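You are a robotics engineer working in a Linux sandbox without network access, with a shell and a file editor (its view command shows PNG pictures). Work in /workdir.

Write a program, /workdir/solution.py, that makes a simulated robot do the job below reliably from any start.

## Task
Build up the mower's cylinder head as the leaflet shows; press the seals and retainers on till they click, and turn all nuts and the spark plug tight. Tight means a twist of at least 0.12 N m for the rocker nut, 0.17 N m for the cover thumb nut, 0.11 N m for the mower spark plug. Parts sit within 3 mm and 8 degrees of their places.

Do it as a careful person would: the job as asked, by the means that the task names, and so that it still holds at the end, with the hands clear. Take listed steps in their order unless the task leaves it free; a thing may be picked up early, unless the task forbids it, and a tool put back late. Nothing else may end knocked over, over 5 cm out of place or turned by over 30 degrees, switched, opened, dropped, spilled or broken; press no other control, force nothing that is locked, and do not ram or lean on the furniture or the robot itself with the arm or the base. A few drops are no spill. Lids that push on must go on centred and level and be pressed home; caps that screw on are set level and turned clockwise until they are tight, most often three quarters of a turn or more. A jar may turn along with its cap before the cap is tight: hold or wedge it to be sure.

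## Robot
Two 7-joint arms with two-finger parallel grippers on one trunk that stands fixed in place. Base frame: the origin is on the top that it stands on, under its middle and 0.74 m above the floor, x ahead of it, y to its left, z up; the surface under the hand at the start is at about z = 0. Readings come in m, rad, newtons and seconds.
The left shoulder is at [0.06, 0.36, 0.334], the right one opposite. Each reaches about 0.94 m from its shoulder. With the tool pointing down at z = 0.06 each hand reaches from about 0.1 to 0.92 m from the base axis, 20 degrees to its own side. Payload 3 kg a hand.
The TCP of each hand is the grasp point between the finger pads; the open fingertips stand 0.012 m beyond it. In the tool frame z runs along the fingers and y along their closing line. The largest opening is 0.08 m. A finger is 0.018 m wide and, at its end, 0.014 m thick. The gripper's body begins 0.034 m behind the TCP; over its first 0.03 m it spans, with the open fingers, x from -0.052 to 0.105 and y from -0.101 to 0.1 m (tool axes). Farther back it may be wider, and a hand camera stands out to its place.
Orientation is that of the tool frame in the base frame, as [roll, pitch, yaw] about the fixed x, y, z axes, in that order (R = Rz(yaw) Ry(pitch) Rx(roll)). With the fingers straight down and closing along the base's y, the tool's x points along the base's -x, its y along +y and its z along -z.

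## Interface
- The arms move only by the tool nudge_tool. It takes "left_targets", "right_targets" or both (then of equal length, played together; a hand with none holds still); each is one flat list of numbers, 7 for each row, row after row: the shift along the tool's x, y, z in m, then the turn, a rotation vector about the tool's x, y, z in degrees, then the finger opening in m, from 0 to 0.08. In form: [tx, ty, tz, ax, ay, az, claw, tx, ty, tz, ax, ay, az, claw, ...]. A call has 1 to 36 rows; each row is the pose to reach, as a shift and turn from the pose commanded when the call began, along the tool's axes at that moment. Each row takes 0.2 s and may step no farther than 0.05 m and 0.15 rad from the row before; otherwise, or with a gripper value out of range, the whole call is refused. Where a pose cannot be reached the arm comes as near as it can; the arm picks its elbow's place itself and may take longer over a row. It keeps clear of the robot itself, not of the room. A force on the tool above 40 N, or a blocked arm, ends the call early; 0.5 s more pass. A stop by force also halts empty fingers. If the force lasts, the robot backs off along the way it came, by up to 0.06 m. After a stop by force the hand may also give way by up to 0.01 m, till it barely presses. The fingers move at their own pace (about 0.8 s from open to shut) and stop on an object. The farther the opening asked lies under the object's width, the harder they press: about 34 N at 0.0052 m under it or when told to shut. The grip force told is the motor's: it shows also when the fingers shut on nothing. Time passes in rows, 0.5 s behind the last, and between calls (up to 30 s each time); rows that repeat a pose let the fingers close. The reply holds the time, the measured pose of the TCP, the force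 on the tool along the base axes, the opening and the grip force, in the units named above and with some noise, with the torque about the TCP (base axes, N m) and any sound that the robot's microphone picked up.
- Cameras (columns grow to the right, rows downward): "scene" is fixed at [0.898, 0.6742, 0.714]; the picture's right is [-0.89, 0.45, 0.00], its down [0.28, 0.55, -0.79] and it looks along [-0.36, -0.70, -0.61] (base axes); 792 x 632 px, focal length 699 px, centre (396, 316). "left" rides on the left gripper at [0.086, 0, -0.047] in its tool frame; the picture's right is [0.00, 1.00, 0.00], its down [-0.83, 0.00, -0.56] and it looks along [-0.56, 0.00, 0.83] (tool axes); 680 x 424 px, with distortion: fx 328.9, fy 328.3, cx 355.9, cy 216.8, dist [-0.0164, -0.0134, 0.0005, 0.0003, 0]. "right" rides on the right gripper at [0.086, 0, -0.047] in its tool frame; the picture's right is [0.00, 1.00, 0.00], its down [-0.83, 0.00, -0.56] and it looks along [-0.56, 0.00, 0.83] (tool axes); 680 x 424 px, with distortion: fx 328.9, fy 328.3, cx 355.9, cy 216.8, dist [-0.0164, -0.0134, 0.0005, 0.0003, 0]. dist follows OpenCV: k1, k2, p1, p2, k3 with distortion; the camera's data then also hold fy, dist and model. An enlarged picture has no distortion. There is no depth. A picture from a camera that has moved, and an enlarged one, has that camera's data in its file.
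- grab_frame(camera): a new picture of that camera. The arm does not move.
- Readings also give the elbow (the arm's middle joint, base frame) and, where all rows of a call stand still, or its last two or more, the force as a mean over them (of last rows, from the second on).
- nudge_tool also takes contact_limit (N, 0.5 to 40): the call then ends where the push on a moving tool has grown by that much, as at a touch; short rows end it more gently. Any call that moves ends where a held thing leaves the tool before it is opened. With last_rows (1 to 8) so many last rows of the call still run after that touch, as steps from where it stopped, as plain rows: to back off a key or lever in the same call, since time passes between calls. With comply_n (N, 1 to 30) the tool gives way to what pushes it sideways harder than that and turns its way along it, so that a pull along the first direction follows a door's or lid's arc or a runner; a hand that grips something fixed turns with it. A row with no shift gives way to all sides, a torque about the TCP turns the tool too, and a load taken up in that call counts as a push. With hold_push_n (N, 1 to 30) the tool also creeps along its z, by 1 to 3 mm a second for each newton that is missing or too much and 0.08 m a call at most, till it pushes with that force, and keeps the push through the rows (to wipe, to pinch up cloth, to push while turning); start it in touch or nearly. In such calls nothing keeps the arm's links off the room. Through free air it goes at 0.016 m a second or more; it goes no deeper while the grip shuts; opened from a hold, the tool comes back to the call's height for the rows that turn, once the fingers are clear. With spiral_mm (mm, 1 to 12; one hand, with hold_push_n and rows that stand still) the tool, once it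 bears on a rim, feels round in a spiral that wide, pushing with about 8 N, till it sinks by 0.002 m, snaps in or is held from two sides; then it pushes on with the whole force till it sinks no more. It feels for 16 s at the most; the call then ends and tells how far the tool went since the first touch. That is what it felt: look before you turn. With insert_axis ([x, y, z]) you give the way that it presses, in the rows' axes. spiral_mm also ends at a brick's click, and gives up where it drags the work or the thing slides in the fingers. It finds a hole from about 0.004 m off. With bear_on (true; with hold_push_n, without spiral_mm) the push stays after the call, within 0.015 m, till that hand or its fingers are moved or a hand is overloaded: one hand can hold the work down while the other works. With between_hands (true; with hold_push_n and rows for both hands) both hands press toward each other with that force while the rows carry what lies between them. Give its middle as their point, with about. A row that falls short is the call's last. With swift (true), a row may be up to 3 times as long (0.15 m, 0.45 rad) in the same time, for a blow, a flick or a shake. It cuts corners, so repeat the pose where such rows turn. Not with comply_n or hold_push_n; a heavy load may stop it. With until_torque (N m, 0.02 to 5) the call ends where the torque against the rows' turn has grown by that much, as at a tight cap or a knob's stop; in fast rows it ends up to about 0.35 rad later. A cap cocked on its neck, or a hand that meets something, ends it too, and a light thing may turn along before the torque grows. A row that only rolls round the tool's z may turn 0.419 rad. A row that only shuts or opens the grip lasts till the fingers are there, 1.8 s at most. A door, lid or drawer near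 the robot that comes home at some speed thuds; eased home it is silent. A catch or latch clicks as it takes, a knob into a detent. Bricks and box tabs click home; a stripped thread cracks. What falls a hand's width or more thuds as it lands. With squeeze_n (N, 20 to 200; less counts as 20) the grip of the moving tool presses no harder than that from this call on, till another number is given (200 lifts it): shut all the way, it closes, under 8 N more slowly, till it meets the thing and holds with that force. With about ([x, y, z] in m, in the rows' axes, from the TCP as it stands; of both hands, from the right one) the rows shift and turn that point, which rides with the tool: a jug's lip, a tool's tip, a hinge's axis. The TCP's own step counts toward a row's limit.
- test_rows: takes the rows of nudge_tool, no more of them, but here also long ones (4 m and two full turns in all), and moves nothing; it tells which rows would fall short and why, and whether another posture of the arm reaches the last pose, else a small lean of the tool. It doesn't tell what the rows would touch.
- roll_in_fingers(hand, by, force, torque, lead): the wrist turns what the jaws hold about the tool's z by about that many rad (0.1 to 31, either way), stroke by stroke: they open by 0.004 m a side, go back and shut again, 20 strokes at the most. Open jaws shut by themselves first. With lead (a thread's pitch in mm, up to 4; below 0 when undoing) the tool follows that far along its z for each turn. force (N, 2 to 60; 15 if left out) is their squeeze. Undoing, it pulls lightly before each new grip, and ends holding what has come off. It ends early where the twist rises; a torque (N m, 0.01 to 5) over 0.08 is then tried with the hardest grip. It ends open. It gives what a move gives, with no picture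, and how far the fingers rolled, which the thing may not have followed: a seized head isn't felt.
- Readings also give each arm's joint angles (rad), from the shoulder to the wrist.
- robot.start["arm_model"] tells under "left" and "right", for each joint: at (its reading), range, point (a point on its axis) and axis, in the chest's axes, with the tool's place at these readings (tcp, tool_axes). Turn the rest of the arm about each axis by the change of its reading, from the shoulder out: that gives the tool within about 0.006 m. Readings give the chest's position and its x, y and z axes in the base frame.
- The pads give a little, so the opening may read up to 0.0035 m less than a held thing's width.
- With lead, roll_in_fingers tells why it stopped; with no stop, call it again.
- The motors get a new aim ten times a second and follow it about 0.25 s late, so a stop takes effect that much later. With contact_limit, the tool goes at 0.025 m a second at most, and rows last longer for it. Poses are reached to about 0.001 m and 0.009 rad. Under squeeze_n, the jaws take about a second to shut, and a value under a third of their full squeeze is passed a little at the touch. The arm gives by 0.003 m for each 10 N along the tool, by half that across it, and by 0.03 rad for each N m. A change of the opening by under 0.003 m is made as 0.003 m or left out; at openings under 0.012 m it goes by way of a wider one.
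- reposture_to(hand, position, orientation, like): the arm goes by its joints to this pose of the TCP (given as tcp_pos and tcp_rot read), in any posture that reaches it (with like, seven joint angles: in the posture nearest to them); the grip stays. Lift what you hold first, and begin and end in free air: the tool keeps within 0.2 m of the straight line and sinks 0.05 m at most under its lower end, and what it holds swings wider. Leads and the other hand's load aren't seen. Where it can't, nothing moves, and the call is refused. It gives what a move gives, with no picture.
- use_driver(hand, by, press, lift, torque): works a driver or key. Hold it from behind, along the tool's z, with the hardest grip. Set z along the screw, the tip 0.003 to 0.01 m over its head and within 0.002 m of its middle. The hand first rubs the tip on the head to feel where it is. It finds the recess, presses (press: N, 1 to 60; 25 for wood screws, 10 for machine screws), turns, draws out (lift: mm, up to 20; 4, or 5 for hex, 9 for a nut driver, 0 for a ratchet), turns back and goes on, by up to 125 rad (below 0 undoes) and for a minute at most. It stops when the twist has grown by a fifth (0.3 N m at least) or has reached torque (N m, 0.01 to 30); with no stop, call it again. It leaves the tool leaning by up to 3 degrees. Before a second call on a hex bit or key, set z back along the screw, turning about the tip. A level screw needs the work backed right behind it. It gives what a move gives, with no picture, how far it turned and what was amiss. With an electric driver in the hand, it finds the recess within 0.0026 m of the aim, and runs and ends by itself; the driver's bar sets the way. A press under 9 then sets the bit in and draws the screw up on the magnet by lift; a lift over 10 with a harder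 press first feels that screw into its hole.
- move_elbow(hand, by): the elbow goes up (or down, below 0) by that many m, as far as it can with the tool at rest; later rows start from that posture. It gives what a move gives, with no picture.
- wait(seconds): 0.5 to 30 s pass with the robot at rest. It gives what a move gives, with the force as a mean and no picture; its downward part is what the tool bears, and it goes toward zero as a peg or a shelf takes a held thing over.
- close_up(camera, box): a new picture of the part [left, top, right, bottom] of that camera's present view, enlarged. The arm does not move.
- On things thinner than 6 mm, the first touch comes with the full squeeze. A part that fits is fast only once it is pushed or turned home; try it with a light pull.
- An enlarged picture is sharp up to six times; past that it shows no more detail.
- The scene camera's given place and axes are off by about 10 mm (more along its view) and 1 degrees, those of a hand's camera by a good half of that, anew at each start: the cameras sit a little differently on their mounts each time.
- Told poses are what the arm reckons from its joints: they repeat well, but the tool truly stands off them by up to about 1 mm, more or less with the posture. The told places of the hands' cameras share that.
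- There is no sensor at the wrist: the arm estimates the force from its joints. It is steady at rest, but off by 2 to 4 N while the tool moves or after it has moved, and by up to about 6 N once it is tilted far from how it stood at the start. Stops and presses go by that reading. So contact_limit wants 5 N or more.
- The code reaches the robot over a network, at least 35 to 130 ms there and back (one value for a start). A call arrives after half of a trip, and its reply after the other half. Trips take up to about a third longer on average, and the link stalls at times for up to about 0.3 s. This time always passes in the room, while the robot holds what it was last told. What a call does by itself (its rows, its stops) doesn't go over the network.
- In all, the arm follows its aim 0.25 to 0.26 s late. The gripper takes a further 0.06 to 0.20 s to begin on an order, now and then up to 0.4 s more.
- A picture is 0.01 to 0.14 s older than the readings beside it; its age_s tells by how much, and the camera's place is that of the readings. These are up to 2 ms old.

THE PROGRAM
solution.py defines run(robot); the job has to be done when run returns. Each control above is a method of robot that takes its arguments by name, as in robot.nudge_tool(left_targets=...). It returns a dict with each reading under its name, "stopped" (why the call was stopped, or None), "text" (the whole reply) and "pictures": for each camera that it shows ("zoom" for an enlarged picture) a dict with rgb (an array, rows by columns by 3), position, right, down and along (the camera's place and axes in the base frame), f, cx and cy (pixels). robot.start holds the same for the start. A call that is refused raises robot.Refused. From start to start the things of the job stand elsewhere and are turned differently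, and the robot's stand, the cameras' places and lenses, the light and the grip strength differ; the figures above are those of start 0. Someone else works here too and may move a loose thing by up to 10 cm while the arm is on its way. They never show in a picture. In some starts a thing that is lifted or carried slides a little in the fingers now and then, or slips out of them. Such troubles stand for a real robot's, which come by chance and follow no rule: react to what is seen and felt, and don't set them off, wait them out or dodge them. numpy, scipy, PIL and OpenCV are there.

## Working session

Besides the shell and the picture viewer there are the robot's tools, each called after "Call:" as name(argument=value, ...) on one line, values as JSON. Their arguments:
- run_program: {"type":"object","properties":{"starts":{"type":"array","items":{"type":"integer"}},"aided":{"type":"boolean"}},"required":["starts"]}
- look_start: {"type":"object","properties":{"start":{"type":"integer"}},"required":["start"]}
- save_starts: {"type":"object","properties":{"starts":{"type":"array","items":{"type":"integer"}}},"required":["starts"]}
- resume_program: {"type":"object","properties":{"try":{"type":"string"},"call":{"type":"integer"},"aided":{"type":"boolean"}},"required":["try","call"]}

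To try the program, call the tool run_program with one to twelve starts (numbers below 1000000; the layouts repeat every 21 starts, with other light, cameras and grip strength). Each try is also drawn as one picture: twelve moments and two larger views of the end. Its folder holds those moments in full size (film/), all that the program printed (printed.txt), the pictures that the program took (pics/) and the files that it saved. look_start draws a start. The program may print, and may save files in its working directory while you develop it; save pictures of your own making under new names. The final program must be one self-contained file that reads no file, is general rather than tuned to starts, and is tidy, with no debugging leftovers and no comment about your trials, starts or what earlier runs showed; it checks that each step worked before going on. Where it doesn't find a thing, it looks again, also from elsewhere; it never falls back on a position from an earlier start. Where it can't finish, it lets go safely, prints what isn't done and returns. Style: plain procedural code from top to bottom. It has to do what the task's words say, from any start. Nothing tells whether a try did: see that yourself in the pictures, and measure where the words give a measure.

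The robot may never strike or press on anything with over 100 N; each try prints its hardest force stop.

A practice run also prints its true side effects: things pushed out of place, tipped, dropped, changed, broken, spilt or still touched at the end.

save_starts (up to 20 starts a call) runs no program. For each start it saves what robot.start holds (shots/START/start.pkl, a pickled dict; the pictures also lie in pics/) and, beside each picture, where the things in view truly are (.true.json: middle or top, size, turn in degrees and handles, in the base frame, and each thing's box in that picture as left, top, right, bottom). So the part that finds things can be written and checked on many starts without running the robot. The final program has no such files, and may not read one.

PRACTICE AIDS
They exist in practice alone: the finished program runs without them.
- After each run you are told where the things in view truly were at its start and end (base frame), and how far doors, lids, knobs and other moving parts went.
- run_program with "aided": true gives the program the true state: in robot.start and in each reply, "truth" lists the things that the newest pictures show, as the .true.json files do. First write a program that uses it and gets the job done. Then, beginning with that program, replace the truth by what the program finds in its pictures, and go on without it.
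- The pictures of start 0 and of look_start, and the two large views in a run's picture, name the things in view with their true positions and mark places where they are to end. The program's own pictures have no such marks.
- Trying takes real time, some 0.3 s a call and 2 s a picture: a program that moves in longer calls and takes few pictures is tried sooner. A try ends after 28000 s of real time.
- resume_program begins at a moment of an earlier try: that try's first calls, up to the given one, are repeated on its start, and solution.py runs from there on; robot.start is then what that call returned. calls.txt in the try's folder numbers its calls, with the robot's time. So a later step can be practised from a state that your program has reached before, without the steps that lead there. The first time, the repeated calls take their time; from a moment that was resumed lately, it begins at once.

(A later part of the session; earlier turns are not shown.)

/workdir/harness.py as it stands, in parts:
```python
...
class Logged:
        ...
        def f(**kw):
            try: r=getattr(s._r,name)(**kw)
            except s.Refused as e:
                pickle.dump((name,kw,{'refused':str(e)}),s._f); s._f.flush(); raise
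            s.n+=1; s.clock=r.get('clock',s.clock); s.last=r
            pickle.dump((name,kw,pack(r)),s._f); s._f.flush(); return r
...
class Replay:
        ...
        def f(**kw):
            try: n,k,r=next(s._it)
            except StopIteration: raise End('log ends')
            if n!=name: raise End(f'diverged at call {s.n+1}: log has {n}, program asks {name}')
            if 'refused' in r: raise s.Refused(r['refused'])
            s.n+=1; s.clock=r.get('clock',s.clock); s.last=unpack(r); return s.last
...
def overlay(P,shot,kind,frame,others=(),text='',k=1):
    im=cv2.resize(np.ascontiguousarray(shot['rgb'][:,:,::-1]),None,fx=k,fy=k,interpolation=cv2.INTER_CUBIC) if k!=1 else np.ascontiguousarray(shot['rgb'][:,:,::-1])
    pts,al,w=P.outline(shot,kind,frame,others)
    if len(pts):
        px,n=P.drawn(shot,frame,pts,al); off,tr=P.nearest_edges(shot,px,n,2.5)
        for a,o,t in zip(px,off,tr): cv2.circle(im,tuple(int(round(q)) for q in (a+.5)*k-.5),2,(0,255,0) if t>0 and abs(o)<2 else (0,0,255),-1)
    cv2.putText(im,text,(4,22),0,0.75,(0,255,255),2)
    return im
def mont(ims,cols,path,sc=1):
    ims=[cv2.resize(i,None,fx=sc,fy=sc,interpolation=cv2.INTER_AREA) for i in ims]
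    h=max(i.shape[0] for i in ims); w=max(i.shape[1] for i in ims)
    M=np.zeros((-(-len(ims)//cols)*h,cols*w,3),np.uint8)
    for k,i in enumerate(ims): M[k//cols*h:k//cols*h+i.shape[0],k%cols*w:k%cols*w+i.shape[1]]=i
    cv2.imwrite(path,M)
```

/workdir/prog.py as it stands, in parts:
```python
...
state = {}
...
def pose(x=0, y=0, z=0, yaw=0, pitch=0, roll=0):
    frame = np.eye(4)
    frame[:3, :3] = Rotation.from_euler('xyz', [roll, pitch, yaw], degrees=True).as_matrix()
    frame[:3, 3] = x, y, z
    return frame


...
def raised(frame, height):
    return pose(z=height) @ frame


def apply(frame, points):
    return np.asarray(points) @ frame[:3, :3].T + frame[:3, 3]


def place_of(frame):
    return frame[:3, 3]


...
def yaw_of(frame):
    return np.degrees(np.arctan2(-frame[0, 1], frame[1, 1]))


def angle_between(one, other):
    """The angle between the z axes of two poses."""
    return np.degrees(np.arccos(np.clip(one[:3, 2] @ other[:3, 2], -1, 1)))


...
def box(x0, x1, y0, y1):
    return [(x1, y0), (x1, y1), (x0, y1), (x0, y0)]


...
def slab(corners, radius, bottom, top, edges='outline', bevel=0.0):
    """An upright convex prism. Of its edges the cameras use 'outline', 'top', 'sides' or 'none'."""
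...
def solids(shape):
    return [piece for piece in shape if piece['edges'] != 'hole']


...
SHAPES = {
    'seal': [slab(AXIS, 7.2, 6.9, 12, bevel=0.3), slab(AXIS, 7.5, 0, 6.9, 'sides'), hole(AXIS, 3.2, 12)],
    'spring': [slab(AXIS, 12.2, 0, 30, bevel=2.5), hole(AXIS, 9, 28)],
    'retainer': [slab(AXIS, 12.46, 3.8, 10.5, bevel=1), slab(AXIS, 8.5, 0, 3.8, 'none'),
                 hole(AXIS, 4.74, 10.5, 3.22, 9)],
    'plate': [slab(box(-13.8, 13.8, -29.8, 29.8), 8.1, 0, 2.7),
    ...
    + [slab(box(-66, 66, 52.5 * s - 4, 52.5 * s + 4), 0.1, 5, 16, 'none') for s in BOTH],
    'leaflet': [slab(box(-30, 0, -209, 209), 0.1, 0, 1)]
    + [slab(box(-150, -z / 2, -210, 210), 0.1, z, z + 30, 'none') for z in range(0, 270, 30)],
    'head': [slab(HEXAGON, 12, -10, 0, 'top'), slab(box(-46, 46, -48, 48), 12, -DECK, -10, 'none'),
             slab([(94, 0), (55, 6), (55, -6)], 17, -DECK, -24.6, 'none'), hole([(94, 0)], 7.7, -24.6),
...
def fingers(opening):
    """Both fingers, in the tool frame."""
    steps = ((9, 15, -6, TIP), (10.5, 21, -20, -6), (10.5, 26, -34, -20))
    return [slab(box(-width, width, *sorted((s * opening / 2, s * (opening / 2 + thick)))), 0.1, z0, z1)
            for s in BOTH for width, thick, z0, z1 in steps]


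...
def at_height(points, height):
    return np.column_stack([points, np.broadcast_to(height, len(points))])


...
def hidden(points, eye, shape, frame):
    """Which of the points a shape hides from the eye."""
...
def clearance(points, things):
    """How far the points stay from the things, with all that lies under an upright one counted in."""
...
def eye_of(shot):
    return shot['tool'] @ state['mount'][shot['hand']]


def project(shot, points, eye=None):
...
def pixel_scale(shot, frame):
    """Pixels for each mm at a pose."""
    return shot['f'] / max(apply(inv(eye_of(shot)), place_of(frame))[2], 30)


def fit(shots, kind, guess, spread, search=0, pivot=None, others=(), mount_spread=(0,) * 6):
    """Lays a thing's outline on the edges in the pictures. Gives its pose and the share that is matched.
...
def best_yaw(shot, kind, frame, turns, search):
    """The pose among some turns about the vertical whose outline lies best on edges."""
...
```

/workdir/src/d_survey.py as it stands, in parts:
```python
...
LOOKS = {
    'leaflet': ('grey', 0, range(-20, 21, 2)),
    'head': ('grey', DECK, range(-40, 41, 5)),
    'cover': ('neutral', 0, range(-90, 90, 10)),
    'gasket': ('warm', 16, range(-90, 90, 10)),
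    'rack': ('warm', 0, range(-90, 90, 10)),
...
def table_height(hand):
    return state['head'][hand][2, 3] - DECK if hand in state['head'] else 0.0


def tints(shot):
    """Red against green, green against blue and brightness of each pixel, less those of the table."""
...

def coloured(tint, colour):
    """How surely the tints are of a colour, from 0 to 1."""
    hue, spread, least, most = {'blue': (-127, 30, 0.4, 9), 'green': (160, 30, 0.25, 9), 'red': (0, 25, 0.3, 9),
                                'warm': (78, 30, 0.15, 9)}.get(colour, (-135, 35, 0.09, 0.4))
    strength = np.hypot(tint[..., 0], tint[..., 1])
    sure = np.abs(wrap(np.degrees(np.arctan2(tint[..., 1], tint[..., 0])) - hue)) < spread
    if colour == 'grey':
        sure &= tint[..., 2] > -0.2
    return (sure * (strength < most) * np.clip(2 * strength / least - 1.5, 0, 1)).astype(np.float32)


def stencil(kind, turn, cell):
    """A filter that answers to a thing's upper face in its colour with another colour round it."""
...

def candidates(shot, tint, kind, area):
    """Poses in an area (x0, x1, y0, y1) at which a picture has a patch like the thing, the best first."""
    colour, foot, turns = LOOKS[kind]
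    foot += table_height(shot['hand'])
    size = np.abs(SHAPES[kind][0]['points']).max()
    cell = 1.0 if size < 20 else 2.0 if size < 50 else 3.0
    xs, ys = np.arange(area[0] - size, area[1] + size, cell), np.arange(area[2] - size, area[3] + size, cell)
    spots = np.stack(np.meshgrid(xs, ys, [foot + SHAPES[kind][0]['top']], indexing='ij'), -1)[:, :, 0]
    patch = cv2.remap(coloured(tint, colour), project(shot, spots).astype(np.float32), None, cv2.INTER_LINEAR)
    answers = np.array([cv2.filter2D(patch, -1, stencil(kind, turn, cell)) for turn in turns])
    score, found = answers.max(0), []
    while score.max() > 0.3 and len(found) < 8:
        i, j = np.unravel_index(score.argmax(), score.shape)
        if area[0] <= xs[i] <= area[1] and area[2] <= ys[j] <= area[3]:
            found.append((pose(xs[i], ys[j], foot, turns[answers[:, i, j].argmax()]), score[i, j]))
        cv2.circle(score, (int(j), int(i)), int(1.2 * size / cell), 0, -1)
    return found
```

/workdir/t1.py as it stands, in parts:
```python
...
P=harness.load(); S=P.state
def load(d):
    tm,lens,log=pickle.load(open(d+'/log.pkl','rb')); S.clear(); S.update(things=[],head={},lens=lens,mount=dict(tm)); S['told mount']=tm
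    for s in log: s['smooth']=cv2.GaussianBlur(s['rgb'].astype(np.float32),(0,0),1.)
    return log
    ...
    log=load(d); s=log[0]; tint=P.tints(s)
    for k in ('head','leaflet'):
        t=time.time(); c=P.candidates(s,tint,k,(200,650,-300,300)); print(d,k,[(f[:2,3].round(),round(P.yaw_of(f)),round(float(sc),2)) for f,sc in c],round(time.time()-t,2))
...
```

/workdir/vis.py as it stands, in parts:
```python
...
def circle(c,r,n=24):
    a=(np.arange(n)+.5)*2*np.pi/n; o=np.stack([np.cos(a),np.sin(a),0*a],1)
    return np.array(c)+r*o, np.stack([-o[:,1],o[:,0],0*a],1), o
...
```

View /workdir/pics/a.png

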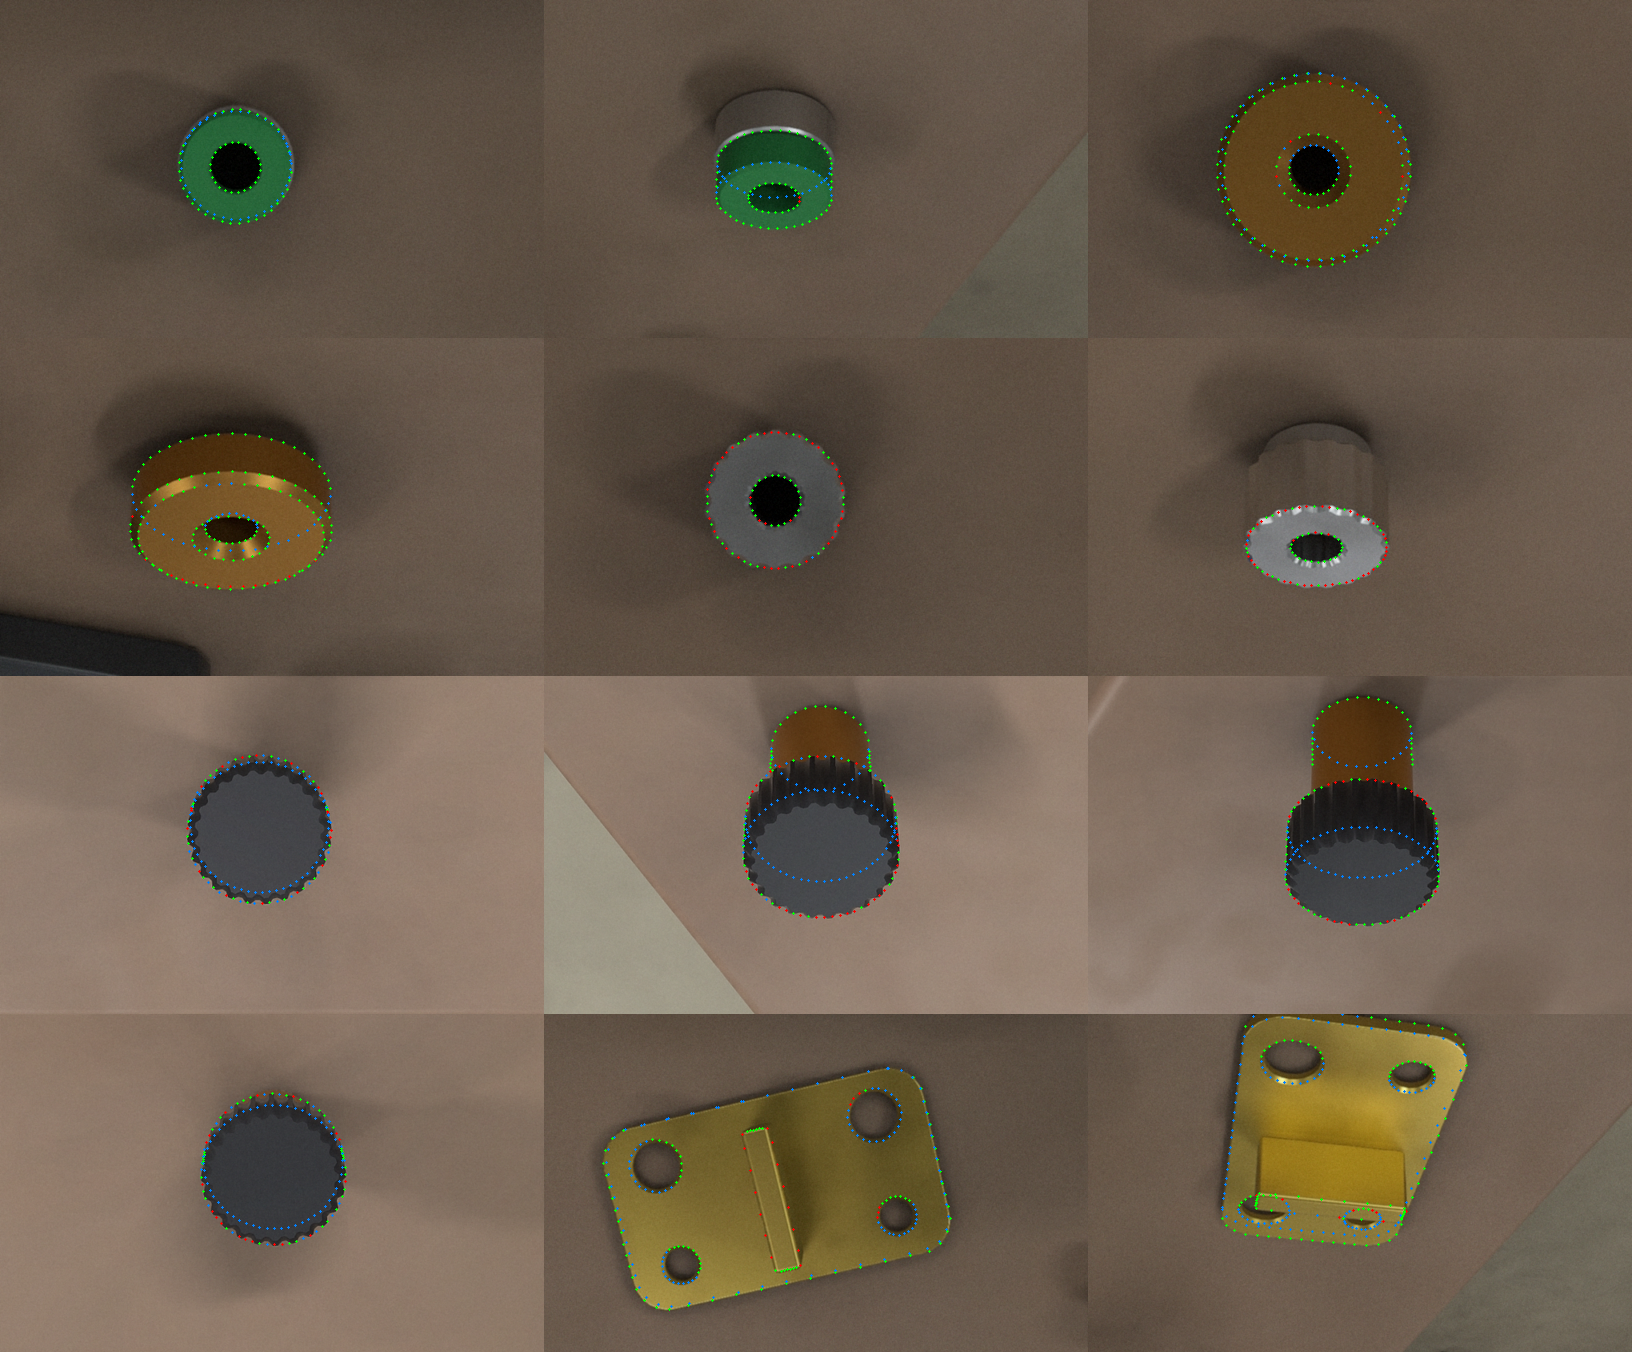

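```bash
cd /workdir; python - <<'E'
import re
s=open('src/a_geometry.py').read()
s=s.replace("""    'leaflet': [slab(box(-30, 0, -209, 209), 0.1, 0, 1)]
    + [slab(box(-150, -z / 2, -210, 210), 0.1, z, z + 30, 'none') for z in range(0, 270, 30)],
""","""    'leaflet': [slab(box(-297, 0, -209, 209), 0.1, -130, 0, 'top')],
""")
open('src/a_geometry.py','w').write(s)
s=open('src/d_survey.py').read()
s=s.replace("    'leaflet': ('grey', 0, range(-20, 21, 2)),\n","")
open('src/d_survey.py','w').write(s)
s=open('t1.py').read()
s=s.replace("for k in ('head','leaflet'):","""t=time.time(); g=P.best_yaw(s,'leaflet',P.pose(295,0,0,0,63),range(-16,17,2),90); f,m=P.fit([s],'leaflet',g,(40,40,0,0,0,0),90,pivot=P.pose(295,0,0)); f,m=P.fit([s],'leaflet',f,(5,5,0,0,2,2),0,pivot=P.pose(*f[:3,3],P.yaw_of(f))); print(f[:3,3].round(),P.yaw_of(f),P.angle_between(f,np.eye(4)),m,time.time()-t); ims.append(harness.overlay(P,s,'leaflet',f,text=f'{m:.2f}'))
    for k in ('head',):""")
open('t1.py','w').write(s)
E
cat src/[a-z]_*.py > prog.py; python t1.py
```

```text
[288. -54.   0.] 2.050884463647915 61.09818162324418 1.0 0.13282203674316406
runs/019_start2 head [(array([414.,  40.]), 0, 0.85), (array([ 246., -206.]), -40, 0.44), (array([219.,  37.]), 20, 0.38)] 0.04
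left [415.08  40.05  85.38] 0.97 [415.08  40.05  85.57] 0.41 0.96 [-1.86  3.82 -5.21] [ 0.5   0.27 -0.26] 0.7
    single [[0.08, 0.01, 0.23], [0.25, -0.03, 0.12], [-0.18, -0.08, -0.14], [-0.09, 0.06, 0.07], [-0.06, 0.03, -0.27], [0.05, 0.02, 0.08]]
right [415.08  40.11  85.02] 0.96 [415.08  40.11  85.16] -0.06 0.95 [-2.45  6.69 -1.83] [ 0.21 -0.35 -0.3 ] 0.6
    single [[0.01, 0.05, -0.04], [-0.05, -0.04, -0.09], [0.0, 0.11, 0.02], [0.05, -0.02, 0.18], [0.07, -0.01, -0.01], [-0.24, -0.05, 0.12]]
[301. -29.   0.] 1.8705045616294453 64.46911146349056 0.8536712838731744 0.11806273460388184
runs/019_start5 head [(array([414.,  37.]), 0, 0.82), (array([ 213., -221.]), -20, 0.41), (array([225.,  64.]), 20, 0.4), (array([ 285., -110.]), 15, 0.32)] 0.04
left [414.22  40.49  85.05] 0.94 [414.22  40.49  84.94] 0.12 0.94 [ 3.32 -2.62  4.82] [-0.12 -0.09 -0.13] 0.6
    single [[0.04, 0.11, 0.25], [0.22, -0.09, -0.12], [-0.04, 0.03, -0.07], [-0.06, 0.07, -0.13], [-0.18, 0.06, -0.0], [0.29, -0.18, 0.46]]
right [414.91  39.99  85.82] 0.95 [414.9   39.98  85.78] -0.08 0.95 [-6.44 -2.52  2.  ] [-0.12  0.31 -0.31] 0.6
    single [[0.0, 0.03, -0.14], [0.18, 0.01, -0.04], [-0.11, 0.06, -0.01], [-0.09, -0.11, -0.12], [0.02, 0.06, 0.11], [0.1, -0.09, 0.29]]
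[291. -17.   0.] -9.100412819782576 62.3837267004579 0.9485564333000853 0.125870943069458
runs/019_start7 head [(array([420.,  28.]), 0, 0.85), (array([ 231., -155.]), -40, 0.53), (array([231.,  85.]), 0, 0.41), (array([240., -35.]), 40, 0.34)] 0.04
left [414.74  39.69  85.98] 0.93 [414.74  39.7   86.02] -0.04 0.93 [ 0.94 -3.88 -4.28] [0.31 1.28 0.28] 0.6
    single [[0.03, -0.01, 0.01], [0.49, 0.14, 0.0], [-0.16, -0.08, -0.17], [-0.11, -0.05, 0.08], [0.01, -0.04, -0.08], [0.11, 0.1, -0.0]]
right [414.72  40.19  85.69] 0.94 [414.73  40.21  85.69] -0.21 0.94 [6.84 1.51 6.5 ] [ 0.13 -0.3   0.4 ] 0.6
    single [[-0.02, 0.03, 0.14], [0.1, -0.15, 0.0], [0.06, 0.12, 0.01], [-0.14, 0.03, -0.08], [0.04, 0.09, -0.17], [0.01, -0.01, 0.12]]
[291.  55.   0.] 3.5471956922008596 64.5639238230935 0.9176950172447452 0.1293494701385498
runs/019_start9 head [(array([420., -59.]), 0, 0.81), (array([ 249., -110.]), -40, 0.43), (array([213., 151.]), 25, 0.38)] 0.04
left [414.36 -59.92  86.07] 0.96 [414.35 -59.9   86.  ] -0.04 0.96 [ 3.09 -4.17  3.99] [ 0.01 -0.58  0.7 ] 0.6
    single [[0.02, -0.06, 0.19], [0.14, -0.05, -0.06], [-0.06, 0.04, -0.16], [-0.19, 0.32, 0.05], [0.09, -0.04, 0.03], [-0.03, 0.03, 0.19]]
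right [414.96 -59.87  85.53] 0.95 [414.96 -59.88  85.6 ] 0.21 0.96 [ 2.19 -1.23 -6.49] [ 0.25 -0.03 -0.49] 0.6
    single [[0.02, 0.07, -0.03], [0.08, -0.04, -0.04], [-0.07, 0.08, 0.11], [-0.08, -0.03, -0.19], [0.1, 0.01, 0.05], [-0.01, -0.08, 0.29]]
```

View /workdir/pics/a.png

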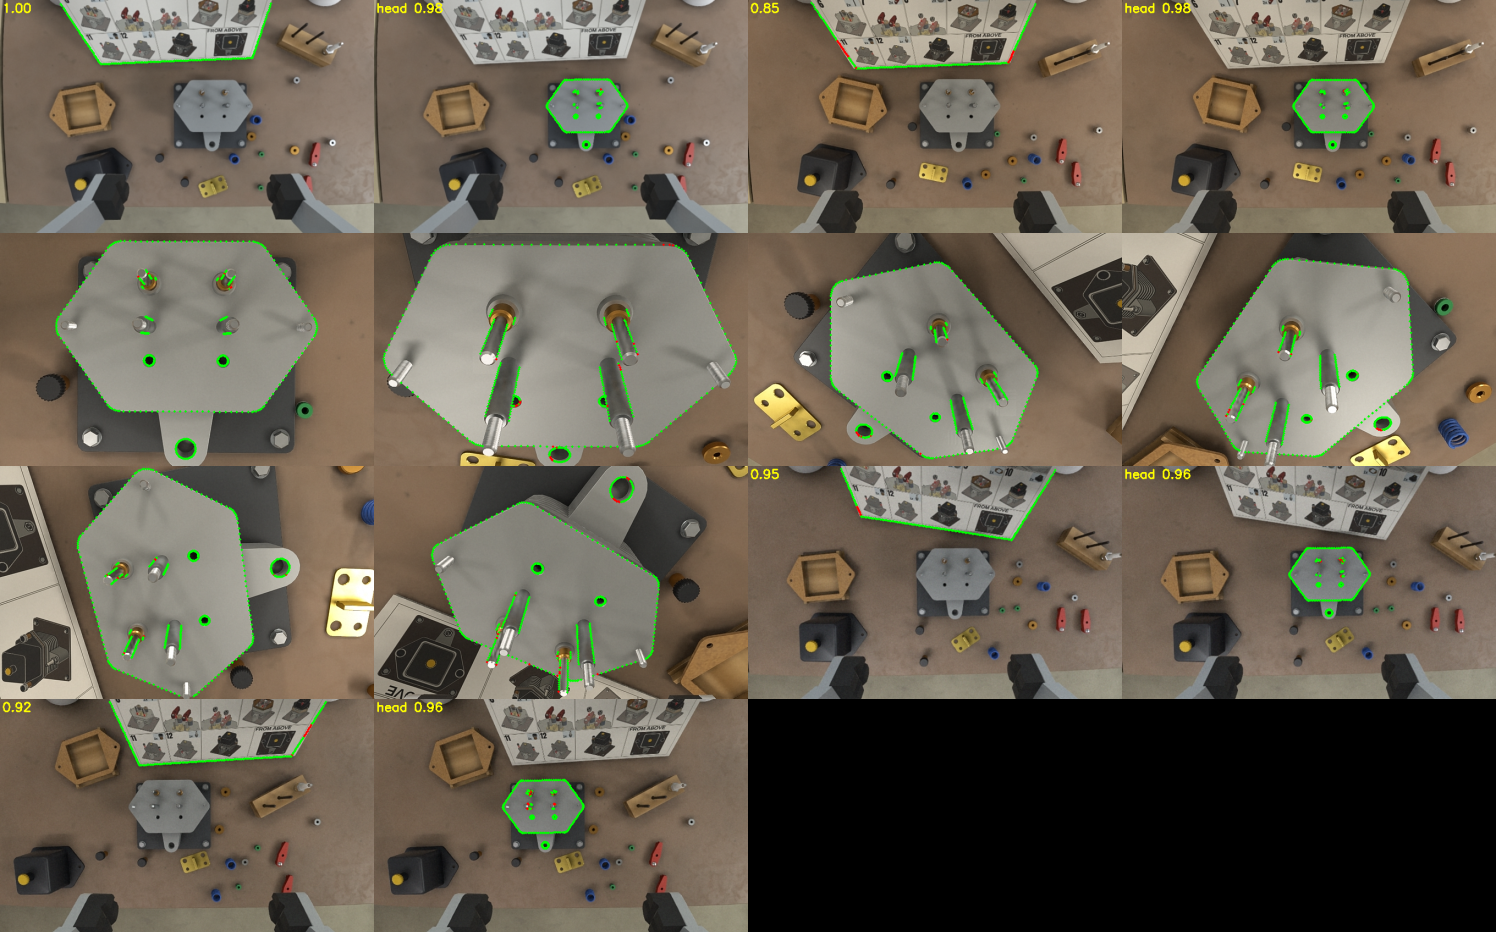

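```bash
cd /workdir; cat >> src/d_survey.py <<'E'
def inside(point, things, margin=0):
    """Whether a point on the table lies under one of the things."""
    return clearance(np.array([[point[0], point[1], point[2] + 1]]), things) <= margin


def in_view(shot, frame, things):
    """Whether a picture has a free view of a small thing at a pose."""
    points = apply(frame, at_height(box(-9, 9, -9, 9), 14))
    pixels, eye = project(shot, points), place_of(eye_of(shot))
    blockers = [(fingers(shot['opening']), shot['tool'])] + [(SHAPES[t['kind']], t['pose']) for t in things]
    return ((pixels > 12).all() and (pixels < np.array(shot['rgb'].shape[1::-1]) - 12).all()
            and not any(hidden(points, eye, shape, where).sum() > 1 for shape, where in blockers))


def scan(shot, area):
    """The loose things that a picture from above shows in an area."""
    tint, fixed, found = tints(shot), fixtures(shot['hand']), []
    for kind in list(LOOKS)[1:]:
        for guess, score in candidates(shot, tint, kind, area):
            known = fixed + with_board(found)
            if inside(place_of(guess), known, 2) or not in_view(shot, guess, [t for t in known if t['kind'] in TALL]):
                continue
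            frame, match = fit([shot], kind, guess, (4, 4, 0, 0, 0, 10 * (len(LOOKS[kind][2]) > 1)), 4, others=known)
            u, v = project(shot, apply(frame, [0, 0, SHAPES[kind][0]['top']])).round().astype(int)
            light = np.median(tint[max(v - 4, 0):v + 5, max(u - 4, 0):u + 5, 2])
            if 'trace' in state:
                state['trace'].append((kind, frame, score, match, light))
            if match > 0.6 and (kind != 'thumb nut' or light < -0.25):
                found.append(dict(kind=kind, pose=frame))
    return found


TALL = ('head', 'leaflet', 'cover', 'rack')


def with_board(things):
    return things


def fixtures(hand):
    return [dict(kind='head', pose=state['head'][hand]), dict(kind='leaflet', pose=state['leaflet'])]


E
cat src/[a-z]_*.py > prog.py
cat > t2.py <<'E'
from t1 import *
N=dict(zip(['stem seal','valve spring','spring retainer','guide plate','rocker arm','rocker nut','cork gasket','rocker cover','cover thumb nut'],['seal','spring','retainer','plate','rocker','rocker nut','gasket','cover','thumb nut']))
import collections
def setup(d):
    log=load(d); s=log[0]; H=log[1]['head']
    for h in P.HANDS:
        C=[s for s in log if s['tag']=='cal' and s['hand']==h]
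        f,m=P.fit(C,'head',H,(10,10,5,0,0,3),15,mount_spread=(5,5,5,.7,.7,.7)); S['head'][h],m2=P.fit(C,'head',f,(10,10,5,0,0,3),3,mount_spread=(5,5,5,.7,.7,.7))
    g=P.best_yaw(s,'leaflet',P.pose(295,0,0,0,63),range(-16,17,2),90); f,m=P.fit([s],'leaflet',g,(40,40,0,0,0,0),90,pivot=P.pose(295,0,0)); S['leaflet'],m=P.fit([s],'leaflet',f,(5,5,0,0,2,2),0,pivot=P.pose(*f[:3,3],P.yaw_of(f)))
    return log
if __name__=='__main__':
  good=collections.defaultdict(list); bad=collections.defaultdict(list); ims=[]
  for d in sorted(glob.glob('runs/019*')):
    log=setup(d); T={}
    for s in log:
        for t in s['truth']:
            if t['name'] in N: T[(N[t['name']],*t['centre'][:2])]=np.array(t['centre'][:2])*1000
    for i,s in enumerate(log):
        if s['tag'] not in ('survey','near','first'): continue
        S['trace']=[]; t=time.time(); F=P.scan(s,(200,700,-520,620)); dt=time.time()-t
        for k,f,sc,m,li in S['trace']:
            e=min([np.linalg.norm(c-f[:2,3]) for q,c in T.items() if q[0]==k]+[99])
            if k=='rack': e=0 if f[1,3]>100 and f[0,3]<450 else 99
            (good if e<6 else bad)[k].append((sc,m,li,e))
            acc=any(x['pose'] is f for x in F)
            if acc!=(e<6): print(d[-6:],i,k,f[:2,3].round(),'score %.2f match %.2f light %.2f err %.1f'%(sc,m,li,e),'ACCEPTED' if acc else 'rejected')
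        for q,c in T.items():
            if not any(k==q[0] and np.linalg.norm(c-f[:2,3])<6 for k,f,*_ in S['trace']) and P.in_view(s,P.pose(*c),P.fixtures(s['hand'])) and np.linalg.norm(c-P.eye_of(s)[:2,3])<260: print(d[-6:],i,'MISSED',q,np.linalg.norm(c-P.eye_of(s)[:2,3]).round())
  print(dt); np.set_printoptions(precision=2,suppress=True)
  for k in good: print(k,len(good[k]),np.min(good[k],0),np.max(good[k],0),'| bad',len(bad[k]),np.max(bad[k],0) if bad[k] else '')
E
python t2.py | tail -70
```

```text
start5 29 retainer [599. -55.] score 0.48 match 0.71 light -0.16 err 99.0 ACCEPTED
start5 29 thumb nut [467. -77.] score 0.56 match 0.71 light -0.64 err 99.0 ACCEPTED
start5 30 thumb nut [466. -77.] score 0.61 match 0.78 light -0.79 err 99.0 ACCEPTED
start5 30 seal [617. 216.] score 0.34 match 0.66 light -0.29 err 8.2 ACCEPTED
start5 31 thumb nut [468. -77.] score 0.53 match 0.69 light -0.55 err 99.0 ACCEPTED
start5 33 retainer [ 453. -300.] score 0.44 match 0.61 light -0.20 err 99.0 ACCEPTED
start5 33 thumb nut [467. -76.] score 0.48 match 0.79 light -0.82 err 99.0 ACCEPTED
start5 35 retainer [ 476. -200.] score 0.48 match 0.63 light -0.03 err 99.0 ACCEPTED
start5 35 thumb nut [466. -77.] score 0.68 match 0.84 light -0.83 err 99.0 ACCEPTED
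start7 0 rack [346. 382.] score 0.62 match 0.53 light -0.16 err 0.0 rejected
start7 0 thumb nut [647. -42.] score 0.88 match 1.00 light -0.20 err 1.6 rejected
start7 0 thumb nut [561. -52.] score 0.87 match 1.00 light -0.38 err 88.1 ACCEPTED
start7 7 spring [617. 160.] score 0.80 match 0.82 light -0.34 err 19.7 ACCEPTED
start7 7 retainer [572.  92.] score 0.48 match 0.62 light 0.31 err 99.0 ACCEPTED
start7 7 thumb nut [647. -42.] score 0.93 match 1.00 light -0.23 err 1.7 rejected
start7 7 thumb nut [561. -52.] score 0.91 match 1.00 light -0.43 err 87.9 ACCEPTED
start7 8 thumb nut [561. -52.] score 0.92 match 1.00 light -0.62 err 87.3 ACCEPTED
start7 8 rocker nut [337. 478.] score 0.60 match 0.71 light -0.00 err 99.0 ACCEPTED
start7 9 rack [370. 391.] score 0.53 match 0.44 light -0.32 err 0.0 rejected
start7 9 retainer [358. 464.] score 0.43 match 0.66 light -0.49 err 99.0 ACCEPTED
start7 9 thumb nut [562. -52.] score 0.94 match 1.00 light -0.58 err 86.8 ACCEPTED
start7 11 thumb nut [561. -53.] score 0.94 match 1.00 light -0.72 err 87.3 ACCEPTED
start7 13 rack [360. 394.] score 0.62 match 0.57 light -0.16 err 0.0 rejected
start7 13 spring [617. 160.] score 0.65 match 0.60 light -0.31 err 19.5 ACCEPTED
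start7 13 thumb nut [562. -52.] score 0.94 match 1.00 light -0.44 err 87.0 ACCEPTED
start7 13 thumb nut [648. -42.] score 0.91 match 1.00 light -0.20 err 1.1 rejected
start7 15 thumb nut [562. -52.] score 0.91 match 0.99 light -0.66 err 87.1 ACCEPTED
start7 19 rack [356. 397.] score 0.64 match 0.56 light -0.16 err 0.0 rejected
start7 19 spring [617. 159.] score 0.84 match 0.79 light -0.34 err 19.2 ACCEPTED
start7 19 thumb nut [562. -51.] score 0.93 match 1.00 light -0.35 err 86.9 ACCEPTED
start7 29 spring [624. 130.] score 0.71 match 0.70 light -0.63 err 21.3 ACCEPTED
start7 29 thumb nut [563. -52.] score 0.85 match 1.00 light -0.59 err 85.9 ACCEPTED
start7 30 thumb nut [562. -51.] score 0.87 match 1.00 light -0.67 err 86.1 ACCEPTED
start7 31 thumb nut [563. -51.] score 0.93 match 1.00 light -0.33 err 85.7 ACCEPTED
start7 33 rack [ 450. -312.] score 0.58 match 0.63 light 0.05 err 99.0 ACCEPTED
start7 33 thumb nut [563. -50.] score 0.95 match 1.00 light -0.51 err 85.3 ACCEPTED
start7 35 thumb nut [562. -51.] score 0.85 match 1.00 light -0.69 err 86.2 ACCEPTED
start7 35 seal [517. 172.] score 0.31 match 0.58 light -0.56 err 5.7 rejected
start9 0 thumb nut [ 541. -254.] score 0.88 match 1.00 light -0.57 err 99.0 ACCEPTED
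start9 7 rack [ 270. -184.] score 0.46 match 0.65 light -0.04 err 99.0 ACCEPTED
start9 8 rack [ 335. -241.] score 0.43 match 0.93 light -0.00 err 99.0 ACCEPTED
start9 8 spring [648.  57.] score 0.32 match 0.73 light -0.78 err 8.4 ACCEPTED
start9 8 thumb nut [ 540. -255.] score 0.93 match 1.00 light -0.78 err 99.0 ACCEPTED
start9 9 spring [648.  57.] score 0.53 match 0.78 light -0.85 err 8.5 ACCEPTED
start9 13 rack [ 320. -191.] score 0.40 match 0.66 light -0.67 err 99.0 ACCEPTED
start9 13 thumb nut [ 541. -255.] score 0.92 match 1.00 light -0.75 err 99.0 ACCEPTED
start9 15 thumb nut [ 541. -254.] score 0.94 match 0.99 light -0.76 err 99.0 ACCEPTED
start9 17 rack [407. 220.] score 0.52 match 0.45 light -0.08 err 0.0 rejected
start9 17 spring [650.  59.] score 0.69 match 0.79 light -0.96 err 8.1 ACCEPTED
start9 19 spring [568.  96.] score 0.76 match 0.56 light -1.26 err 3.7 rejected
start9 21 spring [641.  59.] score 0.88 match 0.69 light -0.40 err 15.8 ACCEPTED
start9 21 spring [560.  97.] score 0.53 match 0.70 light -0.34 err 10.8 ACCEPTED
start9 29 spring [562.  75.] score 0.71 match 0.64 light -0.44 err 18.4 ACCEPTED
start9 29 thumb nut [ 542. -253.] score 0.82 match 1.00 light -0.53 err 99.0 ACCEPTED
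start9 30 spring [649.  36.] score 0.71 match 0.75 light -0.45 err 17.2 ACCEPTED
start9 30 thumb nut [ 542. -253.] score 0.79 match 1.00 light -0.68 err 99.0 ACCEPTED
start9 30 seal [633. 110.] score 0.34 match 0.57 light -0.37 err 5.5 rejected
start9 33 thumb nut [ 542. -252.] score 0.91 match 1.00 light -0.56 err 99.0 ACCEPTED
start9 35 thumb nut [ 542. -253.] score 0.89 match 1.00 light -0.67 err 99.0 ACCEPTED
1.2237367630004883
gasket 15 [ 0.6   0.95 -0.04  0.07] [0.83 1.   0.2  2.5 ] | bad 18 [ 0.67  0.6   0.23 99.  ]
rack 22 [ 0.46  0.44 -1.13  0.  ] [ 0.81  1.   -0.    0.  ] | bad 53 [ 0.67  0.93  0.38 99.  ]
plate 42 [ 0.38  0.93 -0.85  0.3 ] [0.96 1.   0.28 2.27] | bad 21 [ 0.62  0.44  0.17 99.  ]
rocker 68 [ 0.72  0.6  -0.7   0.22] [0.89 0.99 0.17 3.69] | bad 0 
spring 101 [ 0.32  0.56 -1.62  0.08] [ 0.86  1.   -0.28  5.97] | bad 34 [ 0.88  0.82  0.26 23.29]
retainer 76 [ 0.63  0.74 -1.07  0.18] [1.   1.   0.58 2.48] | bad 65 [ 0.71  0.71  0.31 99.  ]
thumb nut 44 [ 0.68  0.96 -0.76  0.11] [ 0.96  1.   -0.2   2.89] | bad 171 [ 0.95  1.     nan 99.  ]
rocker nut 67 [ 0.86  0.94 -0.47  0.08] [1.   1.   0.79 2.28] | bad 33 [ 0.94  0.71  0.48 99.  ]
seal 88 [ 0.31  0.57 -0.79  0.09] [ 1.    1.   -0.08  5.66] | bad 3 [ 0.36  0.66 -0.25  9.36]
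cover 23 [ 0.51  0.87 -1.03  0.08] [0.88 1.   0.12 1.66] | bad 2 [ 0.69  0.38 -0.87 77.53]
numpy/_core/fromnumeric.py:3860: RuntimeWarning: Mean of empty slice.
  return _methods._mean(a, axis=axis, dtype=dtype,
numpy/_core/_methods.py:144: RuntimeWarning: invalid value encountered in divide
  ret = ret.dtype.type(ret / rcount)
```

```bash
cd /workdir; python - <<'E'
s=open('src/d_survey.py').read()
s=s[:s.index('def candidates(')]
s+='''def candidates(shot, kind, reach):
    """Poses under the camera at which a picture has a patch like the thing, the best first."""
    colour, foot, turns = LOOKS[kind]
    foot += table_height(shot['hand'])
    face = SHAPES[kind][0]
    size = np.abs(face['points']).max()
    cell = 1.0 if size < 20 else 2.0 if size < 50 else 3.0
    steps = np.arange(-reach - size, reach + size, cell)
    xs, ys = place_of(eye_of(shot))[:2, None] + steps
    height = foot + (face['top'] if face['top'] - face['bottom'] < 20 else 0.7 * face['top'])
    spots = np.stack(np.meshgrid(xs, ys, [height], indexing='ij'), -1)[:, :, 0]
    patch = cv2.remap(coloured(shot, colour), project(shot, spots).astype(np.float32), None, cv2.INTER_LINEAR)
    answers = np.array([cv2.filter2D(patch, -1, stencil(kind, turn, cell)) for turn in turns])
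    score, found = answers.max(0), []
    while score.max() > 0.3 and len(found) < 12:
        i, j = np.unravel_index(score.argmax(), score.shape)
        if np.hypot(steps[i], steps[j]) < reach:
            found.append(pose(xs[i], ys[j], foot, turns[answers[:, i, j].argmax()]))
        cv2.circle(score, (int(j), int(i)), int(1.2 * size / cell), 0, -1)
    return found


def silhouette(shot, pieces, frame):
    mask = np.zeros(shot['rgb'].shape[:2], np.uint8)
    for piece in pieces:
        rims = np.vstack([at_height(piece['points'], piece[z]) for z in ('top', 'bottom')])
        pixels = np.clip(project(shot, apply(frame, rims)), -2000, 2000)
        cv2.fillConvexPoly(mask, cv2.convexHull((pixels * 16).astype(np.int32)), 1, shift=4)
    return mask


def likeness(shot, kind, frame):
    """How much more of a thing's colour lies within its outline than round it."""
    colour = coloured(shot, LOOKS[kind][0])
    body = silhouette(shot, SHAPES[kind][:1], frame) > 0
    away = cv2.distanceTransform(1 - silhouette(shot, solids(SHAPES[kind]), frame), cv2.DIST_L2, 3)
    band = np.abs(away / pixel_scale(shot, frame) - 5) < 2.5
    return colour[body].mean() - colour[band].mean() if body.any() and band.any() else 0.0


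def in_view(shot, frame, things):
    """Whether a picture has a free view of a small thing at a pose."""
    points = apply(frame, at_height(box(-9, 9, -9, 9), 14))
    pixels, eye = project(shot, points), place_of(eye_of(shot))
    blockers = [(fingers(shot['opening']), shot['tool'])] + [(SHAPES[t['kind']], t['pose']) for t in things]
    return ((pixels > 12).all() and (pixels < np.array(shot['rgb'].shape[1::-1]) - 12).all()
            and not any(hidden(points, eye, shape, where).sum() > 1 for shape, where in blockers))


def fixtures(hand):
    return [dict(kind='head', pose=state['head'][hand])] + state['fixed']


def scan(shots):
    """Renews the list of loose things wherever the pictures look down on the table."""
    fixed = fixtures(shots[0]['hand'])
    reaches = [0.62 * eye_of(shot)[2, 3] for shot in shots]
    things = [thing for thing in state['things'] if not any(
        norm((place_of(thing['pose']) - place_of(eye_of(shot)))[:2]) < reach - 15 and in_view(shot, thing['pose'], fixed)
        for shot, reach in zip(shots, reaches))]
    for kind in list(LOOKS)[1:]:
        seen, known = [], fixed + things
        for shot, reach in zip(shots, reaches):
            for guess in candidates(shot, kind, reach):
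                if guess[0, 3] > 720 or clearance(place_of(raised(guess, 2))[None], known) < 2:
                    continue
                if not in_view(shot, guess, [thing for thing in known if thing['kind'] in TALL]):
                    continue
                turning = len(LOOKS[kind][2]) > 1
                if turning:
                    guess = best_yaw(shot, kind, guess, range(-12, 13, 4), 14)
                frame, match = fit([shot], kind, guess, (8, 8, 0, 0, 0, 5 * turning), 14 if turning else 6, others=known)
                like = likeness(shot, kind, frame)
                if 'trace' in state:
                    state['trace'].append((kind, frame, like, match, shot))
                if like > 0.35 and match > 0.65:
                    seen.append((like + match, frame))
        for _, frame in sorted(seen, key=lambda entry: -entry[0]):
            if clearance(place_of(raised(frame, 2))[None], things) > 2:
                things.append(dict(kind=kind, pose=frame))
    state['things'] = things


TALL = ('head', 'leaflet', 'cover', 'rack')
'''
s=s.replace('''def coloured(tint, colour):
    """How surely the tints are of a colour, from 0 to 1."""
''','''def coloured(shot, colour):
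    """How surely each pixel is of a colour, from 0 to 1."""
    if colour in shot:
        return shot[colour]
    tint = shot['tint'] = shot['tint'] if 'tint' in shot else tints(shot)
''').replace("    return (sure * (strength < most) * np.clip(2 * strength / least - 1.5, 0, 1)).astype(np.float32)","    shot[colour] = (sure * (strength < most) * np.clip(2 * strength / least - 1.5, 0, 1)).astype(np.float32)\n    return shot[colour]")
open('src/d_survey.py','w').write(s)
s=open('t2.py').read()
s=s[:s.index("if __name__")]+'''    
if __name__=='__main__':
  good=collections.defaultdict(list); bad=collections.defaultdict(list); ims=[]
  for d in sorted(glob.glob('runs/019*')):
    log=setup(d); T={}; S['fixed']=[dict(kind='leaflet',pose=S['leaflet'])]
    for s in log:
        for t in s['truth']:
            if t['name'] in N: T[(N[t['name']],*t['centre'][:2])]=np.array(t['centre'][:2])*1000
    S['trace']=[]; t=time.time(); P.scan([s for s in log if s['tag']=='survey']); print(d,round(time.time()-t,1),dict(collections.Counter(t['kind'] for t in S['things'])))
    for t in S['things']:
        if t['kind'] in('thumb nut','rack'): T[(t['kind'],*t['pose'][:2,3].round())]=t['pose'][:2,3]
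    n0=collections.Counter(t['kind'] for t in S['things'])
    for i,s in enumerate(log):
        if s['tag']=='near':
            t=time.time(); P.scan([s]); dt=time.time()-t; n=collections.Counter(t['kind'] for t in S['things'])
            if n!=n0: print('   ',i,s['kind'],'more',dict(n-n0),'less',dict(n0-n)); n0=n
    for k,f,sc,m,s in S['trace']:
        e=min([np.linalg.norm(c-f[:2,3]) for q,c in T.items() if q[0]==k]+[99])
        (good if e<6 else bad)[k].append((sc,m,e))
        if (e<6 and (sc<.45 or m<.72)) or (e>=6 and sc>.3 and m>.55):
            im=harness.overlay(P,s,k,f,k=3); u,v=(P.project(s,f[:3,3])*3).astype(int); im=cv2.copyMakeBorder(im,200,200,200,200,0)[max(v,0):v+400,max(u,0):u+400].copy(); cv2.putText(im,f'{k} {sc:.2f} {m:.2f} e{e:.0f}',(3,20),0,.7,(0,255,255),2); ims.append(im)
  print(dt,len(ims)); np.set_printoptions(precision=2,suppress=True); harness.mont(ims[:24],6,'pics/a.png',.6)
  for k in good: print(k,len(good[k]),np.min(good[k],0),np.max(good[k],0),'| bad',len(bad[k]),np.max(bad[k],0) if bad[k] else '')
'''
open('t2.py','w').write(s)
E
cat src/[a-z]_*.py > prog.py; python t2.py | tail -50
```

```text
runs/019_start2 3.5 {'cover': 1, 'gasket': 1, 'rack': 1, 'plate': 1, 'rocker': 2, 'spring': 2, 'retainer': 2, 'thumb nut': 4, 'seal': 2}
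    11 spring more {'rocker nut': 1} less {'spring': 1, 'thumb nut': 1}
    13 retainer more {'spring': 1} less {'rocker': 1}
    17 rocker more {'rocker nut': 1, 'rocker': 1} less {'thumb nut': 1}
    19 rocker nut more {'thumb nut': 1} less {'rocker nut': 1}
runs/019_start5 3.5 {'cover': 1, 'gasket': 1, 'rack': 1, 'plate': 1, 'rocker': 2, 'spring': 2, 'retainer': 2, 'thumb nut': 4, 'rocker nut': 1, 'seal': 2}
    9 seal more {} less {'rocker': 1}
    11 spring more {'rocker nut': 1} less {'thumb nut': 2, 'spring': 1}
    13 retainer more {'spring': 1} less {}
    17 rocker more {'thumb nut': 2, 'rocker': 1} less {'rocker nut': 1}
    19 rocker nut more {} less {'thumb nut': 1}
    21 rack more {'thumb nut': 1} less {}
    31 gasket more {'thumb nut': 1} less {}
runs/019_start7 3.2 {'cover': 1, 'gasket': 1, 'rack': 1, 'plate': 1, 'rocker': 2, 'spring': 2, 'retainer': 2, 'thumb nut': 3, 'rocker nut': 1, 'seal': 2}
    9 seal more {'thumb nut': 1} less {'rocker nut': 1}
    11 spring more {} less {'spring': 1}
    13 retainer more {'spring': 1, 'rocker nut': 1} less {'thumb nut': 1}
    21 rack more {'rocker nut': 1} less {'thumb nut': 1}
runs/019_start9 3.5 {'cover': 1, 'gasket': 1, 'rack': 1, 'plate': 1, 'rocker': 2, 'spring': 2, 'retainer': 2, 'thumb nut': 4, 'seal': 2}
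    9 seal more {'rocker nut': 2} less {'thumb nut': 2}
    17 rocker more {'thumb nut': 1} less {'rocker nut': 1}
    19 rocker nut more {'rocker nut': 1} less {'thumb nut': 1, 'spring': 1}
    21 rack more {'spring': 1} less {}
0.5908060073852539 52
cover 15 [0.82 0.87 0.09] [0.92 1.   1.48] | bad 0 
gasket 11 [0.76 0.96 0.08] [0.92 1.   1.69] | bad 12 [ 0.39  0.36 99.  ]
rack 14 [0.7  0.67 0.  ] [0.85 1.   5.95] | bad 25 [ 0.4   0.49 99.  ]
plate 23 [0.75 0.95 0.28] [0.98 1.   2.28] | bad 0 
rocker 40 [0.79 0.62 0.42] [0.89 0.99 3.19] | bad 0 
spring 72 [0.46 0.55 0.08] [0.95 1.   5.77] | bad 1 [ 0.33  0.61 12.61]
retainer 55 [0.94 0.76 0.15] [0.99 1.   2.43] | bad 2 [ 0.26  0.49 99.  ]
thumb nut 46 [0.19 0.32 0.  ] [0.83 1.   5.27] | bad 78 [ 0.54  0.88 99.  ]
seal 63 [0.94 0.56 0.09] [1.   1.   1.82] | bad 0 
rocker nut 24 [0.64 0.99 0.07] [0.97 1.   1.59] | bad 23 [ 0.62  0.43 99.  ]
```

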